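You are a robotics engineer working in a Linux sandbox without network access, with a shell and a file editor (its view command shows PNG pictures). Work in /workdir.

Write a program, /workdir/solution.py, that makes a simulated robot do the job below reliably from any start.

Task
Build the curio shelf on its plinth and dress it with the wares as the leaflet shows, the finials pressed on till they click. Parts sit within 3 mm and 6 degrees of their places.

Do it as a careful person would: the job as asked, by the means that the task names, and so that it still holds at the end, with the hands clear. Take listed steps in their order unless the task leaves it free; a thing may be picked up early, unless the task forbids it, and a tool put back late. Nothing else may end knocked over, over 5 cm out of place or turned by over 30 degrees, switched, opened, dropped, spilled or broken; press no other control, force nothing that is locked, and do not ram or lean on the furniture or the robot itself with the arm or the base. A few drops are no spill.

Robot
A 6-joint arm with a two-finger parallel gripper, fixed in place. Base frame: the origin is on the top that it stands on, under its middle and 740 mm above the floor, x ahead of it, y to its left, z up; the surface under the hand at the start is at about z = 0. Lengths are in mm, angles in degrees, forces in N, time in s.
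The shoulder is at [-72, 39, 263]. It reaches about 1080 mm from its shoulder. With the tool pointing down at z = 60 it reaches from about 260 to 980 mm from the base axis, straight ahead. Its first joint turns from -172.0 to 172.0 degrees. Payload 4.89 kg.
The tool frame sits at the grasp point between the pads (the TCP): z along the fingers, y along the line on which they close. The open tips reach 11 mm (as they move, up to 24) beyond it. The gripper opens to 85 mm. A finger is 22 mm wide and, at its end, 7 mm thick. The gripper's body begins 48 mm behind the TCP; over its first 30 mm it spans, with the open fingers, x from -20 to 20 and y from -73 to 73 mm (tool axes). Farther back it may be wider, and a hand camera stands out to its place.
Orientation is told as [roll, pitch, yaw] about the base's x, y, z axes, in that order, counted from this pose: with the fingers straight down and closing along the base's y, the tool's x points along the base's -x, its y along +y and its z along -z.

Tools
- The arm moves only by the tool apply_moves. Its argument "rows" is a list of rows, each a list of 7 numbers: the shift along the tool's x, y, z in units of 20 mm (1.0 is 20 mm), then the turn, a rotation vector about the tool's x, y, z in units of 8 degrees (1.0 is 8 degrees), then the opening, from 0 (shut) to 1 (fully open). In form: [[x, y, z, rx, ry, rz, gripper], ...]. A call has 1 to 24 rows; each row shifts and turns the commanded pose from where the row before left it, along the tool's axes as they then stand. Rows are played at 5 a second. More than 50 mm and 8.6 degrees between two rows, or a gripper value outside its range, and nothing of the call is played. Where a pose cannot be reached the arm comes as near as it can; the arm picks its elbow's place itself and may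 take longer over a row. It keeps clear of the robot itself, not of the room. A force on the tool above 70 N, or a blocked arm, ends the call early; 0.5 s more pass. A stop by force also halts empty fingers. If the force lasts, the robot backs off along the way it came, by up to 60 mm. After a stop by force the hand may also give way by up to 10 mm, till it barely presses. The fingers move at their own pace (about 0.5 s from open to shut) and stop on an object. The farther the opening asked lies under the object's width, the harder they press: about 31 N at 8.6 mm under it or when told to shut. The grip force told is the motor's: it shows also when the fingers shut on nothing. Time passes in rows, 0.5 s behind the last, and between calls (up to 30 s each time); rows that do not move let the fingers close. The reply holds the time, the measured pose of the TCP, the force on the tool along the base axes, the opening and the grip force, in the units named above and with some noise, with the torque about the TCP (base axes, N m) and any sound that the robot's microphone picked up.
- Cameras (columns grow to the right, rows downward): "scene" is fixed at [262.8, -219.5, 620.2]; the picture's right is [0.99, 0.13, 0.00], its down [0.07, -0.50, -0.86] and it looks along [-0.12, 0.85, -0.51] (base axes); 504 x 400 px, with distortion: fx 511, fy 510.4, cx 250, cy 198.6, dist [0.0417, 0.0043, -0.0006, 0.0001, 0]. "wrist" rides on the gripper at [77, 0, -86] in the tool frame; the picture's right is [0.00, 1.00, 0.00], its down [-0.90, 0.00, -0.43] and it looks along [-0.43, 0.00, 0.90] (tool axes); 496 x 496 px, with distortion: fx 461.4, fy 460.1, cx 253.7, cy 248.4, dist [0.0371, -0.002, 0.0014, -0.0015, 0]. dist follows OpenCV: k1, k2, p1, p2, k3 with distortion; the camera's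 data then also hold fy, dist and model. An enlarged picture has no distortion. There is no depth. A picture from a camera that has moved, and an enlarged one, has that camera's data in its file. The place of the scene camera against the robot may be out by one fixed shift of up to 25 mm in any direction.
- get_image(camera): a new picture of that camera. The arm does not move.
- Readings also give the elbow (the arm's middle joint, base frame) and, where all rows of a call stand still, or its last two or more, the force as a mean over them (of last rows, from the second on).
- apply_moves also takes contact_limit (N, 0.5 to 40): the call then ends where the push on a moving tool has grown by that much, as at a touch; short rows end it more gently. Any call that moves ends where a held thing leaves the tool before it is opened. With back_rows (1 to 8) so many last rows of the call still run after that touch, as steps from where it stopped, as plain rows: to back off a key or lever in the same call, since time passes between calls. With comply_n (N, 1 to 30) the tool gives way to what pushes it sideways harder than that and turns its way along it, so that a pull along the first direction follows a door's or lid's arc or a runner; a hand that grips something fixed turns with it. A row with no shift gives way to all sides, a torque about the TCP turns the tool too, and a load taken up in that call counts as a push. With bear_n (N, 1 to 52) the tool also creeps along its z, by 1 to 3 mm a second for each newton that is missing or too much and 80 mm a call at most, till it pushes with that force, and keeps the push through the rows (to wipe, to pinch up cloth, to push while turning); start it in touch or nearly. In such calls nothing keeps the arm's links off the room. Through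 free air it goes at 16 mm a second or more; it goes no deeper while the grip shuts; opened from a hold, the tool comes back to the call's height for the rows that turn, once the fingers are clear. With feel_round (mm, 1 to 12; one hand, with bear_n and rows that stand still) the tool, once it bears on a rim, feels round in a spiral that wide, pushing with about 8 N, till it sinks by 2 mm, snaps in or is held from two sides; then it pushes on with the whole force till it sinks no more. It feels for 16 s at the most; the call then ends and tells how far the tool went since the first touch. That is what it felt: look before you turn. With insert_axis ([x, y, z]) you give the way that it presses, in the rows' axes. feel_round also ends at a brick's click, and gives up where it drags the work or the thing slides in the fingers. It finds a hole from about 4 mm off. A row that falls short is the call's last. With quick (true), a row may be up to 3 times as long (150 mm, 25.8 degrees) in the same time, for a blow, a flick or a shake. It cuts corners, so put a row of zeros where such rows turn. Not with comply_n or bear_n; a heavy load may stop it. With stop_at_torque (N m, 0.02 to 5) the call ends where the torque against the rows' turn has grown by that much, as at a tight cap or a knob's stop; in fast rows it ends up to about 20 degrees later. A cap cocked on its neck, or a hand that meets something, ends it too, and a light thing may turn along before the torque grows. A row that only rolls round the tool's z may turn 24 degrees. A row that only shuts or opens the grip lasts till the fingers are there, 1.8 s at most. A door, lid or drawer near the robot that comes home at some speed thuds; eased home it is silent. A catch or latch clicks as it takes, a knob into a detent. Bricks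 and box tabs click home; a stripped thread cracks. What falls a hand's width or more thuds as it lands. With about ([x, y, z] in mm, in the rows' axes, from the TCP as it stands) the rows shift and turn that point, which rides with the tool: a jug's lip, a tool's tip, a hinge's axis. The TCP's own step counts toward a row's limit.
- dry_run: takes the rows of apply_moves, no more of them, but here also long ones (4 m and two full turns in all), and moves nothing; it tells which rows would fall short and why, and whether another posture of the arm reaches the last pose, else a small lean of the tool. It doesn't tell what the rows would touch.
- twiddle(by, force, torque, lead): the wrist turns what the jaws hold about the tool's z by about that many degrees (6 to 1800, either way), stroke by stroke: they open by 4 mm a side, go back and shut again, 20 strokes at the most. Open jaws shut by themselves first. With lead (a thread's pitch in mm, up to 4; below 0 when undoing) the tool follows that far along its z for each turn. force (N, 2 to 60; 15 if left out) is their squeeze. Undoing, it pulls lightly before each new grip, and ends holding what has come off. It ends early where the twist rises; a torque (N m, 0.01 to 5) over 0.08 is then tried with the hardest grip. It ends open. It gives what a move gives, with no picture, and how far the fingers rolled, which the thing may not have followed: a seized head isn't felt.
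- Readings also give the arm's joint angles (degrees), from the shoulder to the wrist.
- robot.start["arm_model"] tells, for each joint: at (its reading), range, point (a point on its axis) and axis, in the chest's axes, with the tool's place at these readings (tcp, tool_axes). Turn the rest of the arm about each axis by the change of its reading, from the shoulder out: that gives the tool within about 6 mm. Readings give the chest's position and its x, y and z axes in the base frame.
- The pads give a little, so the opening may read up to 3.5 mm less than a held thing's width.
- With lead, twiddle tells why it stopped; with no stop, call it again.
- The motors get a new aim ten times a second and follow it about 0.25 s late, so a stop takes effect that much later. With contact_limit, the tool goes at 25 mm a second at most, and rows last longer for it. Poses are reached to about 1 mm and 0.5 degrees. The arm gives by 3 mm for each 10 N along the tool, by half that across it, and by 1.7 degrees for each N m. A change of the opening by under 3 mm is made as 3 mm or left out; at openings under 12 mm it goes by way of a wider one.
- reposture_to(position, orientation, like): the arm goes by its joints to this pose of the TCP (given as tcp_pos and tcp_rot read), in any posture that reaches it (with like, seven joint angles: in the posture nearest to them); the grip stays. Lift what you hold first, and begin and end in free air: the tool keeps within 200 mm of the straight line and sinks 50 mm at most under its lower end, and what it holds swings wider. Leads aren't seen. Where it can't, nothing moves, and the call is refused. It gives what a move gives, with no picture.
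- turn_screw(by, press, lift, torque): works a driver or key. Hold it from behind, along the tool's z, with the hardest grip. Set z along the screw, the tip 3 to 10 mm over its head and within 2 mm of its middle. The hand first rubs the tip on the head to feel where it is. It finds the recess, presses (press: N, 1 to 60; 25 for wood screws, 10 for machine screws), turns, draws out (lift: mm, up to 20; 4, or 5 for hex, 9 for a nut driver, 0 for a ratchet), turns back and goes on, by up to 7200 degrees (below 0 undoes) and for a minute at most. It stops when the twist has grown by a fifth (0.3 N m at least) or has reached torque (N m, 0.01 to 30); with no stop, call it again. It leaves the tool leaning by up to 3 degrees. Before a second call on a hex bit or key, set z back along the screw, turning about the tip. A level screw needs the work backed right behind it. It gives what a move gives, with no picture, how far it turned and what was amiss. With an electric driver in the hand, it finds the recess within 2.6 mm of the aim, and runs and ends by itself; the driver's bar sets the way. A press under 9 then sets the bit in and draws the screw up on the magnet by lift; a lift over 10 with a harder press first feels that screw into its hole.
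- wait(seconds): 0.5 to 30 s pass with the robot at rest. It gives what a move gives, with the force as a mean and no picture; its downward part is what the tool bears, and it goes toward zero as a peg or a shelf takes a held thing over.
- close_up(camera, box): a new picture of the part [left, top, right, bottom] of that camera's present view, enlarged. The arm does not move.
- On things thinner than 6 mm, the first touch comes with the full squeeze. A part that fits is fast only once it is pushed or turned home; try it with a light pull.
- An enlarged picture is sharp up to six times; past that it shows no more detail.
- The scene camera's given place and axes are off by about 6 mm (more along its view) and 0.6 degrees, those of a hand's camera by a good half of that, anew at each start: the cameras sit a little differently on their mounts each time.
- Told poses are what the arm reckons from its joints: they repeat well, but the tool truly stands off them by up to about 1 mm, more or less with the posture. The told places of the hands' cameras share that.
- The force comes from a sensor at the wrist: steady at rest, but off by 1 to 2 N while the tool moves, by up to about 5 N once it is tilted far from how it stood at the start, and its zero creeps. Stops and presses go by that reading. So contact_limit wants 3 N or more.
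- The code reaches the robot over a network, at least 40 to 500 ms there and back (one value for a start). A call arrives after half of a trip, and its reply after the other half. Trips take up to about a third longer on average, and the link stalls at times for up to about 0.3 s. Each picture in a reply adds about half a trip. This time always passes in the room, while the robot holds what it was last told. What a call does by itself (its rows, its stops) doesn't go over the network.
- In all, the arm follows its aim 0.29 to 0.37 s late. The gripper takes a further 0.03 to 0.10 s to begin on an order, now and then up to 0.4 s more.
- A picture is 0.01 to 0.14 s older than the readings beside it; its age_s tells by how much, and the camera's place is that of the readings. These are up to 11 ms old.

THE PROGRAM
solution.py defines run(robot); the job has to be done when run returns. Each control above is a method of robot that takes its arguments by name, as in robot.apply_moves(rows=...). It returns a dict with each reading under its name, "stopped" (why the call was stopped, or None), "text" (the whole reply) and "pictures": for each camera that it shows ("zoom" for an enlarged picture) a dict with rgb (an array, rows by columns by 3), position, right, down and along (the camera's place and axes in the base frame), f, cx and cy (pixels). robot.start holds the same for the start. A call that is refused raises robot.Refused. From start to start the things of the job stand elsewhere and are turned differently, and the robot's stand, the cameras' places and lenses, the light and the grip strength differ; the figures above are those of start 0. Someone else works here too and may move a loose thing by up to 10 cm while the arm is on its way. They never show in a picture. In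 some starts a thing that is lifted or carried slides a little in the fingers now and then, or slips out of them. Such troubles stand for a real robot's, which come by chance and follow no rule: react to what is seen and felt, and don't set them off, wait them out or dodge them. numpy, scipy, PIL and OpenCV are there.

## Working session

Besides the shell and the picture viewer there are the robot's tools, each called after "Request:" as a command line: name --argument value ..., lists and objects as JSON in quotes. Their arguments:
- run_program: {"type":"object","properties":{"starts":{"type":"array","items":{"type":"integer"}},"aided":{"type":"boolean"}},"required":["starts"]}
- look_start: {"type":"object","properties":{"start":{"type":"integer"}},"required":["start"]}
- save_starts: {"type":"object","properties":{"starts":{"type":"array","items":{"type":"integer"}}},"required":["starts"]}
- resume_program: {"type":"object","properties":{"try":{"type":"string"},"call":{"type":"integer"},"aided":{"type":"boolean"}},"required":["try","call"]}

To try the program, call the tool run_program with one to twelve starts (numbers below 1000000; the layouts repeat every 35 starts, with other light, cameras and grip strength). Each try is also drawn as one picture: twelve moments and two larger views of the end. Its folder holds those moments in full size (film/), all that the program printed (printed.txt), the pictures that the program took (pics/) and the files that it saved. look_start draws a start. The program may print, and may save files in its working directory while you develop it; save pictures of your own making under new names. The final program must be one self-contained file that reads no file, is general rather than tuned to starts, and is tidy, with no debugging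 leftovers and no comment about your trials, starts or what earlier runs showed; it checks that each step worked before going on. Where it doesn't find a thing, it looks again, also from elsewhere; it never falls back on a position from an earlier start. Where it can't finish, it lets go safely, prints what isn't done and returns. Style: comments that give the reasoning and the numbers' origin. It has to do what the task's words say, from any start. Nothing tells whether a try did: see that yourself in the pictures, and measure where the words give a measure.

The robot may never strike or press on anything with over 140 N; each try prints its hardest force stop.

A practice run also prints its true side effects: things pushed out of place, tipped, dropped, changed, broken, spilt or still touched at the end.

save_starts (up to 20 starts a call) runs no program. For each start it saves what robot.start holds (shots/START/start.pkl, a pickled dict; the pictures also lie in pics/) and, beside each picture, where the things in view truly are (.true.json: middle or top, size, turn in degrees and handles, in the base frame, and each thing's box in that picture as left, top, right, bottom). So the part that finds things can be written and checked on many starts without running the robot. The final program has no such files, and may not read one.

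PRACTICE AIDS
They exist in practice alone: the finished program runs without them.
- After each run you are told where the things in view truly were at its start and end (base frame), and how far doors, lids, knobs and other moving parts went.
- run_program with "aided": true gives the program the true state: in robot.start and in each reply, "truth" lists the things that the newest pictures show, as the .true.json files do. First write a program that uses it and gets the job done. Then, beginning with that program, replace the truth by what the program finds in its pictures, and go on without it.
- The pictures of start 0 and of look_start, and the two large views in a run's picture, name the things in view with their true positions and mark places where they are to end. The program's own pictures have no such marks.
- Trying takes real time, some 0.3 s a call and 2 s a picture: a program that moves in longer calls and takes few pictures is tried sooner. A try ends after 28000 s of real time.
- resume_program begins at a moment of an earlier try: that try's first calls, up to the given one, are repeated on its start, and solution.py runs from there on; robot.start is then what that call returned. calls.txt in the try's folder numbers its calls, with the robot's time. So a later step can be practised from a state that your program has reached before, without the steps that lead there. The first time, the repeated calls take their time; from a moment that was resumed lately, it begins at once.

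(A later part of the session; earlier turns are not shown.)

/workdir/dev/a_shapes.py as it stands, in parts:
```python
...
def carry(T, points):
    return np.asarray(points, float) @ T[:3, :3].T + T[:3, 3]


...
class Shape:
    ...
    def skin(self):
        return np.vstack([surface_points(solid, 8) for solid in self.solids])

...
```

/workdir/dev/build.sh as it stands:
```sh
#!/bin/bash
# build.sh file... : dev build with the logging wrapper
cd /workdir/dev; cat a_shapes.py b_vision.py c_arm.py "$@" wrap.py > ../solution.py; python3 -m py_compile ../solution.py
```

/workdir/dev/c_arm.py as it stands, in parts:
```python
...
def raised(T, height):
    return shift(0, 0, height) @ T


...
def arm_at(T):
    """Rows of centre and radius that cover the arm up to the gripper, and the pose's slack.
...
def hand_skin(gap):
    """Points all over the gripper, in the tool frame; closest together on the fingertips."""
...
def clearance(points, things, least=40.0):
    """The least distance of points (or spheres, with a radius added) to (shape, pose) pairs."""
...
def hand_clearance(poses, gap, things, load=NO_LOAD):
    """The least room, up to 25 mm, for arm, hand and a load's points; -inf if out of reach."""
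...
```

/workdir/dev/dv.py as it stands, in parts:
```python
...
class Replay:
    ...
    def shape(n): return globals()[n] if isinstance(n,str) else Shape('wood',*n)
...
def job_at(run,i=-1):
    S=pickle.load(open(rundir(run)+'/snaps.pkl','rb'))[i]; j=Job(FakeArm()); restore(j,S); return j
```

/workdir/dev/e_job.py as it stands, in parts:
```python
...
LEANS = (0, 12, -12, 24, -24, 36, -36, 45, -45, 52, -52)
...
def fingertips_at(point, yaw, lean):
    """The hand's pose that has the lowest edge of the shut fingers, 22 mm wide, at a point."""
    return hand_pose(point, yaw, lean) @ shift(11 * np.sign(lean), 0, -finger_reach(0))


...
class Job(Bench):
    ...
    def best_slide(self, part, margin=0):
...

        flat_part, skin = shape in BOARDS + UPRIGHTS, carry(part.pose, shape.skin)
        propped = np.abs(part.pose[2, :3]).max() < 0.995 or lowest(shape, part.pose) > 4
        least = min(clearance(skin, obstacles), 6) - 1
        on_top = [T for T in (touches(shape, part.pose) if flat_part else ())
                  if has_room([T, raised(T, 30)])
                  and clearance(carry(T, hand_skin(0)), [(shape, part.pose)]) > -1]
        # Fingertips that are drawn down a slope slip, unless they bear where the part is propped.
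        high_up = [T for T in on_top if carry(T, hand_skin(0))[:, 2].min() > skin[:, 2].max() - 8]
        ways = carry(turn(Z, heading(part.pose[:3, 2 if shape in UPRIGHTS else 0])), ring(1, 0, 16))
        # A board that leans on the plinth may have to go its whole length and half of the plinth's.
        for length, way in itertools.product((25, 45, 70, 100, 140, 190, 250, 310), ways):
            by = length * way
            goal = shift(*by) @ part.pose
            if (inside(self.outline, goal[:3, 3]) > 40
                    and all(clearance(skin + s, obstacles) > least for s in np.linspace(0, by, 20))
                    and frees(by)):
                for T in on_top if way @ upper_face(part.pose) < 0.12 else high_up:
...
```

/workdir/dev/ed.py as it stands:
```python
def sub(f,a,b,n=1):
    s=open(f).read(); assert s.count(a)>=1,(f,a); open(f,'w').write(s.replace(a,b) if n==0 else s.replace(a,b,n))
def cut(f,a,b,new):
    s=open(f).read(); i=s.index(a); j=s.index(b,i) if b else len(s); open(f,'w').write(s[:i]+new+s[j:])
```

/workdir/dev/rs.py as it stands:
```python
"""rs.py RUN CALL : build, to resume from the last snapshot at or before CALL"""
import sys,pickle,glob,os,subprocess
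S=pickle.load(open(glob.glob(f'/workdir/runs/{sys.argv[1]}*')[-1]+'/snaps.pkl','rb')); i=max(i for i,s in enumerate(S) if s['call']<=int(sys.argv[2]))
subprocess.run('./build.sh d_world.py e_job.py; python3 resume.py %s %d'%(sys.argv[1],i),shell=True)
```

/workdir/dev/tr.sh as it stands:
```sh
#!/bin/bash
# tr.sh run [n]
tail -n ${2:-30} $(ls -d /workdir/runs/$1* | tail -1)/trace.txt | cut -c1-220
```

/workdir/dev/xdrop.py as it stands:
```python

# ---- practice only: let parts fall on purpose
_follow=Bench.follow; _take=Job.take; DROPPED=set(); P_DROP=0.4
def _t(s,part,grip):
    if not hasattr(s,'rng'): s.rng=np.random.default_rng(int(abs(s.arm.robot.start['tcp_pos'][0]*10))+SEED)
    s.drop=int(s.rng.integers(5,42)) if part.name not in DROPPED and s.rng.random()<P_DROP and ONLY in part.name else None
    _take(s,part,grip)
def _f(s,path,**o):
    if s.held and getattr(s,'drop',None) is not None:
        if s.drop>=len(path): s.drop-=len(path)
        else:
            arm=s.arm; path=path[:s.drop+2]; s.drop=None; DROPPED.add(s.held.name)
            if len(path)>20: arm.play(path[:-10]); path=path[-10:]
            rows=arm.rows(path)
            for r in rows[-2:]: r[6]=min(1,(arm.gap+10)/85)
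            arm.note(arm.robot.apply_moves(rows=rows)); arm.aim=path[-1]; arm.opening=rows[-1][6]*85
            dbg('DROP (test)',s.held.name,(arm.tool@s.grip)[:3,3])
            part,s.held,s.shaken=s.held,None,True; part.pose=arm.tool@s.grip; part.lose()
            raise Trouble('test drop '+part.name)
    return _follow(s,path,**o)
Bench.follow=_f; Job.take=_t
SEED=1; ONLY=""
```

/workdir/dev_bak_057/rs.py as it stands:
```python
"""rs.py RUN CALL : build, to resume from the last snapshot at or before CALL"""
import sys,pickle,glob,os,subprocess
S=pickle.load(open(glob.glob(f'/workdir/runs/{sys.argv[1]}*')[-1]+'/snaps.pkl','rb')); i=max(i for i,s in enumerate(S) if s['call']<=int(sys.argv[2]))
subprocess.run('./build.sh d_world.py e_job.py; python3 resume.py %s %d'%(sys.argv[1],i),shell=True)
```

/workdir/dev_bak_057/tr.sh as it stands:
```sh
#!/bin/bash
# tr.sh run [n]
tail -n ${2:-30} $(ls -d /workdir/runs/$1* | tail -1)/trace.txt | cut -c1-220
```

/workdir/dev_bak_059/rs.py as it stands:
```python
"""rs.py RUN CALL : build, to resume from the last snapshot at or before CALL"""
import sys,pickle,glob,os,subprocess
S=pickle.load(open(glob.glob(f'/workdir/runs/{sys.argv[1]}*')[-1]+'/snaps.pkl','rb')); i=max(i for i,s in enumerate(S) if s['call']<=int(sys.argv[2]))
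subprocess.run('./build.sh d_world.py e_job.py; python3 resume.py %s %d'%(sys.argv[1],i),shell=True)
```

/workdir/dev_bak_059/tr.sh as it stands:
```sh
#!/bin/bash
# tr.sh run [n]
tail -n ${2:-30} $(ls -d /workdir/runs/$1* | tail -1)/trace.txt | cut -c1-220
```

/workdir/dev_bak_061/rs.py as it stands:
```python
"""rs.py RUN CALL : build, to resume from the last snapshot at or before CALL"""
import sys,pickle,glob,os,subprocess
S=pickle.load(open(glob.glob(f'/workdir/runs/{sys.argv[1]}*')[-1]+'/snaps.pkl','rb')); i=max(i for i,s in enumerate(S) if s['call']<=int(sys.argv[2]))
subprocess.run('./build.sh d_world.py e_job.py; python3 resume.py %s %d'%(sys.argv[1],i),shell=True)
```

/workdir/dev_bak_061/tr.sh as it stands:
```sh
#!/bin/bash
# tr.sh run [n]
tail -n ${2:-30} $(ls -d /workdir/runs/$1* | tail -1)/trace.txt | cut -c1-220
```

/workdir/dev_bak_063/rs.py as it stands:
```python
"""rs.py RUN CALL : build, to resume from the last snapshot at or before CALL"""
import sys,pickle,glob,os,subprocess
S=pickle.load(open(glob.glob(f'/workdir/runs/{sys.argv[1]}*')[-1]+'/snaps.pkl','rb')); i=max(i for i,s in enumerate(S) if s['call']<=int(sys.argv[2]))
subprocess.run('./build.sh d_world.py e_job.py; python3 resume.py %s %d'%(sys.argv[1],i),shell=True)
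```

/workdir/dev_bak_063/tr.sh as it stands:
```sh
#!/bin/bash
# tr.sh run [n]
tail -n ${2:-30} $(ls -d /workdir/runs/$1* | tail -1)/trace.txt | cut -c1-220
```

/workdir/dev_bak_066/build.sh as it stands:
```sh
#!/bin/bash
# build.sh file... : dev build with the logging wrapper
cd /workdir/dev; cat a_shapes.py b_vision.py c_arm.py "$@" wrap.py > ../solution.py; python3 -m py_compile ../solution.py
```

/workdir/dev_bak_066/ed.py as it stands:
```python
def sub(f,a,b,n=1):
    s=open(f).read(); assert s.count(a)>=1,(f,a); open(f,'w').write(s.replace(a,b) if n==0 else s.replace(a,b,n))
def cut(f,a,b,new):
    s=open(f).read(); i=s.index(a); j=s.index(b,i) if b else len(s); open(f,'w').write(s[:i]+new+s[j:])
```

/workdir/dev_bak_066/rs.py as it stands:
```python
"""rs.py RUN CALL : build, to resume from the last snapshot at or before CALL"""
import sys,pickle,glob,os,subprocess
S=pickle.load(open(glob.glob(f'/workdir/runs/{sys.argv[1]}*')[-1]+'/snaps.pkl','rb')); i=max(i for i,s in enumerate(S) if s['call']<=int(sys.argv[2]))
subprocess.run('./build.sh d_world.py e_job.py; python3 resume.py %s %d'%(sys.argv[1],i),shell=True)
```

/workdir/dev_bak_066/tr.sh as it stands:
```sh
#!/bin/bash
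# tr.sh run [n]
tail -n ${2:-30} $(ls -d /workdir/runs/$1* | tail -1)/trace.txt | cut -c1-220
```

```bash
cd /workdir/dev; cat > t96.py <<'E'
from dv import *
j=job_at('067_start185',-1); part=j.parts[12]; shape=part.shape; P=inverse(j.plinth.pose)
obstacles=j.obstacles(part); skin=carry(part.pose,shape.skin)
def has_room(poses):
    return min(arm_at(T)[1] for T in poses) > 4 and hand_clearance(poses, 0, obstacles) > 3
print(skin[:,2].max())
for x in range(-90,91,15):
    pt=carry(part.pose,np.array([x,-23.,10]))
    ok=[(yaw,lean) for yaw in range(0,360,30) for lean in LEANS if has_room([T:=fingertips_at(pt,yaw,lean),raised(T,30)]) and clearance(carry(T, hand_skin(0)), [(shape, part.pose)]) > -1]
    print(x,carry(P,pt).round(),ok)
E
OMP_NUM_THREADS=1 python3 t96.py | cut -c1-150
```

```text
41.25671143868199
-90 [ 70. -45.  31.] [(0, 45), (0, 52), (180, -36), (180, -45), (180, -52)]
-75 [ 55. -45.  32.] [(0, 45), (0, 52), (180, -45), (180, -52)]
-60 [ 40. -45.  32.] []
-45 [ 25. -45.  32.] []
-30 [ 10. -45.  32.] []
-15 [ -5. -45.  32.] []
0 [-20. -45.  32.] []
15 [-35. -45.  32.] []
30 [-50. -45.  32.] []
45 [-65. -45.  32.] []
60 [-80. -45.  32.] []
75 [-95. -45.  32.] []
90 [-110.  -45.   32.] []
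```

```bash
cd /workdir/dev; cat > /tmp/e.py <<'E'
import sys; sys.path.insert(0,'/workdir/dev')
from ed import *
sub('e_job.py','''        high_up = [T for T in on_top if carry(T, hand_skin(0))[:, 2].min() > skin[:, 2].max() - 8]
''','''        half_way_up = carry(part.pose, shape.solids[0])[:, 2].mean() + 7
        high_up = [T for T in on_top if carry(T, hand_skin(0))[:, 2].min() > half_way_up]
''')
E
python3 /tmp/e.py; python3 rs.py 067_start185 686
```

```text
/workdir/runs/067_start185 686 12
```

Request:
resume_program --try "067_start185" --call 686 --aided true

```text
start 185: the program ran to its end; ended at 1634 s after 441 calls; force stops 0; side effects: none; picture: runs/071_start185/film.png
truly, at the start (base frame, mm): shelf plinth middle [322.0, 490.0, 11.0], turned 101.0 degrees; medium upright middle [-66.0, 476.0, 48.0], turned 27.0 degrees; medium upright middle [-9.0, 505.0, 48.0], turned 27.0 degrees; tallest upright middle [-123.0, 446.0, 73.0], turned 27.0 degrees; short upright middle [19.0, 520.0, 38.0], turned 27.0 degrees; tall upright middle [-95.0, 461.0, 63.0], turned 27.0 degrees; short upright middle [-38.0, 490.0, 38.0], turned 27.0 degrees; long shelf board middle [355.0, 851.0, 5.0], turned 40.0 degrees; short shelf board middle [238.0, 872.0, 5.0], turned 43.0 degrees; top shelf board middle [97.0, 678.0, 9.0], turned 40.0 degrees; show cup middle [148.0, 582.0, 14.0], turned -131.0 degrees; show cup middle [107.0, 432.0, 14.0], turned -51.0 degrees; show cup middle [51.0, 378.0, 14.0], turned -97.0 degrees; bud vase middle [121.0, 319.0, 40.0], turned -169.0 degrees; show teapot middle [554.0, 707.0, 25.0], turned -149.0 degrees; show teapot lid middle [460.0, 664.0, 14.0], turned 40.0 degrees
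truly, at the end (base frame, mm): shelf plinth middle [322.0, 490.0, 11.0], turned 101.0 degrees; medium upright middle [346.0, 373.0, 52.0], turned -79.0 degrees; medium upright middle [323.0, 490.0, 52.0], turned 101.0 degrees; tallest upright middle [299.0, 608.0, 77.0], turned 102.0 degrees; short upright middle [313.0, 541.0, 162.0], turned 101.0 degrees; tall upright middle [341.0, 400.0, 137.0], turned -79.0 degrees; short upright middle [318.0, 514.0, 112.0], turned 101.0 degrees; long shelf board middle [332.0, 443.0, 87.0], turned 101.0 degrees; short shelf board middle [309.0, 561.0, 137.0], turned 101.0 degrees; top shelf board middle [327.0, 470.0, 191.0], turned -79.0 degrees; show cup middle [334.0, 432.0, 33.0], turned -130.0 degrees; show cup middle [332.0, 447.0, 103.0], turned 164.0 degrees; show cup middle [305.0, 576.0, 153.0], turned 102.0 degrees; bud vase middle [310.0, 551.0, 59.0], turned -147.0 degrees; show teapot middle [328.0, 464.0, 214.0], turned 101.0 degrees; show teapot lid middle [327.0, 470.0, 243.0], turned 49.0 degrees
Trying again: the top board isn't where it was.
The shelf is built and dressed.
calls 442 real 519 cpu 154
```

```bash
cd /workdir/dev; python3 rs.py 067_start193 331
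```

```text
/workdir/runs/067_start193 331 5
```

Request:
resume_program --try "067_start193" --call 331 --aided true

```text
start 193: the program ran to its end; ended at 1622 s after 654 calls; force stops 0; side effects: none; picture: runs/072_start193/film.png
truly, at the start (base frame, mm): shelf plinth middle [146.0, -458.0, 11.0], turned -1.0 degrees; medium upright middle [409.0, -295.0, 48.0], turned -74.0 degrees; medium upright middle [426.0, -357.0, 48.0], turned -74.0 degrees; tallest upright middle [391.0, -234.0, 73.0], turned -74.0 degrees; short upright middle [435.0, -388.0, 38.0], turned -74.0 degrees; tall upright middle [400.0, -265.0, 63.0], turned -74.0 degrees; short upright middle [417.0, -326.0, 38.0], turned -74.0 degrees; long shelf board middle [257.0, -826.0, 5.0], turned 97.0 degrees; short shelf board middle [376.0, -809.0, 5.0], turned -125.0 degrees; top shelf board middle [368.0, -563.0, 9.0], turned -90.0 degrees; show cup middle [279.0, -235.0, 14.0], turned -142.0 degrees; show cup middle [141.0, -267.0, 14.0], turned 105.0 degrees; show cup middle [126.0, -350.0, 14.0], turned -107.0 degrees; bud vase middle [291.0, -322.0, 40.0], turned 111.0 degrees; show teapot middle [81.0, -753.0, 25.0], turned -22.0 degrees; show teapot lid middle [372.0, -924.0, 14.0], turned -173.0 degrees
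truly, at the end (base frame, mm): shelf plinth middle [146.0, -458.0, 11.0], turned -1.0 degrees; medium upright middle [26.0, -456.0, 52.0], turned -1.0 degrees; medium upright middle [146.0, -459.0, 52.0], turned 179.0 degrees; tallest upright middle [265.0, -461.0, 77.0], turned -1.0 degrees; short upright middle [196.0, -460.0, 162.0], turned -1.0 degrees; tall upright middle [53.0, -457.0, 137.0], turned 179.0 degrees; short upright middle [169.0, -460.0, 112.0], turned 179.0 degrees; long shelf board middle [97.0, -458.0, 87.0], turned -1.0 degrees; short shelf board middle [218.0, -460.0, 137.0], turned -1.0 degrees; top shelf board middle [124.0, -459.0, 191.0], turned 179.0 degrees; show cup middle [87.0, -457.0, 33.0], turned 136.0 degrees; show cup middle [103.0, -457.0, 103.0], turned -176.0 degrees; show cup middle [233.0, -461.0, 153.0], turned -175.0 degrees; bud vase middle [208.0, -460.0, 59.0], turned 168.0 degrees; show teapot middle [119.0, -459.0, 214.0], turned -1.0 degrees; show teapot lid middle [125.0, -457.0, 243.0], turned -179.0 degrees
Trying again: the long board isn't where it was.
Trying again: the blue cup isn't where it was.
Trying again: the long board isn't where it was.
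Trying again: the white cup doesn't seem to sit well.
The shelf is built and dressed.
calls 655 real 740 cpu 197
```

```bash
cd /workdir/dev; for r in 071_start185 072_start193; do ./tr.sh $r 2000 >/dev/null 2>&1; grep -E "==|FOUND|TROUB" ../runs/$r/trace.txt | head -9 | cut -c1-170; grep "  slide" ../runs/$r/trace.txt | awk 'NR%2==0' | head -14; done
```

```text
[4] == slide top board [386.54 482.26  12.4 ] [359.97 571.18  59.03] [ 14.05 -20.68   0.  ] [44. 79. 11.]
[50] FOUND top board [398.92 471.2    9.73] [-0.    0.01  1.  ] 0.90
[50] == slide top board [398.92 471.2    0.  ] [421.7  475.8   36.68] [  8.94 -44.1    0.  ] [  -0.   90. -140.]
[76] == top board put_home [408.89 428.42  -0.03] [326.99 469.49 181.79] [ -0.  90. -74.] [  0.  90. -66.]
[79] TROUBLE the top board isn't where it was 
[104] FOUND top board [404.86 450.85   9.45] [ 0. -0.  1.] 0.83
[104] == slide top board [404.86 450.85   0.  ] [427.7  455.2   36.68] [  4.66 -24.56   0.  ] [ -0.  90. -22.]
[122] == top board put_home [408.22 438.57  -0.15] [326.99 469.49 181.79] [  0.  90. 107.] [ -0.  90. -48.]
[159] == left finial put_aside [253.08 748.19   7.43] [161.65 354.65   7.5 ] [ 0. 90. 96.] [ -0.  90. -36.]
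[9]   slide 1.60 [-0.68  0.33  2.2 ] [ 0.3  0.2 -0.4]
[11]   slide -1.32 [-0.48  0.53 -0.8 ] [ 0.2 -0.5  1. ]
[13]   slide -3.38 [ 0.42  0.73 -1.1 ] [ 0.4 -0.8  4.6]
[15]   slide -4.74 [ 4.82 -5.77 -2.8 ] [-0.1  2.7  3.1]
[17]   slide -6.26 [ 10.02 -13.17  -4.2 ] [0.9 0.9 3.6]
[54]   slide 3 [0.28 0.31 3.  ] [0. 0. 0.]
[56]   slide 0.24 [ 0.08  0.41 -0.3 ] [ 0.1  0.1 -0.7]
[58]   slide -2.62 [ 0.18  0.01 -0.7 ] [-0.4  1.3  3.8]
[60]   slide -3.84 [ 1.18 -3.69 -0.7 ] [-1.8  2.3  5.8]
[62]   slide -4.24 [  2.28 -11.59  -0.9 ] [-2.9  3.7  8.7]
[64]   slide -3.90 [  4.68 -20.89  -0.8 ] [-1.8  3.1  5.6]
[66]   slide -3.62 [  6.58 -29.99  -0.7 ] [-1.9  3.4  8.1]
[68]   slide -3.38 [  7.48 -38.49  -0.8 ] [-2.2  3.4  7.6]
[109]   slide 1.60 [0.56 0.12 1.56] [ 0.5  0.2 -0.2]
[1] == slide long board [  99.63 -397.27   24.95] [ 100.1  -375.     63.58] [139.97  -3.11   0.  ] [  0.  90. -15.]
[40] == long board put_home [ 238.72 -399.66   25.  ] [  96.36 -456.41   82.42] [ 16. 109. -61.] [  4. 114. -79.]
[43] TROUBLE the long board isn't where it was 
[68] FOUND long board [ 165.86 -400.54   19.  ] [-0.   -0.51  0.86] 0.96
[68] == blue cup put_aside [ 124.05 -349.11    0.31] [ 548.55 -205.48    0.  ] [  0.  90. -15.] [ 0. 90. -7.]
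[71] TROUBLE the blue cup isn't where it was 
[99] FOUND blue cup [ 130.43 -329.48   13.37] [-0.03  0.01  1.  ] 0.97
[99] == slide long board [ 165.4  -403.2    14.78] [  93.2  -411.06   63.65] [17.96 17.39  0.  ] [ 12.  93. -12.]
[118] == blue cup put_aside [ 129.27 -328.75   -0.1 ] [ 548.55 -205.48    0.  ] [-0. 90.  6.] [ 0. 90.  3.]
[6]   slide 1.60 [0.07 0.19 1.52] [-0.3  0.4 -0.1]
[8]   slide -1.30 [ 0.07  0.09 -0.78] [-1.  -0.4  1.7]
[10]   slide -3.04 [-0.43 -0.41 -2.08] [-1.5  1.2  4. ]
[12]   slide -4.22 [ 8.27 -0.31 -2.58] [-4.8 -1.1  5.6]
[14]   slide -6.10 [18.97 -0.31 -6.18] [-1.3 -0.7 -1. ]
[16]   slide -9.22 [29.07 -1.11 -9.08] [-1.5 -0.4 -1.2]
[18]   slide -12.42 [ 38.47  -1.01 -12.18] [-1.1  0.3 -0.9]
[20]   slide -15.76 [ 48.17  -0.61 -15.58] [-0.8 -0.6 -0.6]
[22]   slide -18.86 [ 58.07  -1.21 -18.68] [-0.7 -0.2 -1.2]
[24]   slide -21.30 [ 66.97  -1.31 -19.78] [-3.9  0.6  4.9]
[26]   slide -22.04 [ 76.27  -1.51 -19.98] [-3.8  2.5  6.6]
[28]   slide -22.38 [ 86.57  -2.01 -20.98] [-2.4  1.2  3.6]
[30]   slide -23.38 [ 95.67  -2.31 -21.28] [-4.1  0.6  5.8]
[32]   slide -23.32 [105.47  -1.81 -21.38] [-4.   0.6  6. ]
```

```bash
cd /workdir/dev; cp -r /workdir/dev /workdir/dev_bak_072; ./build.sh d_world.py e_job.py; cat xdrop.py >> ../solution.py; echo 'SEED=23; P_DROP=0.2; ONLY=""' >> ../solution.py; df -h /workdir | tail -1
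```

```text
/dev/vda        252G   13G   69G  16% /
```

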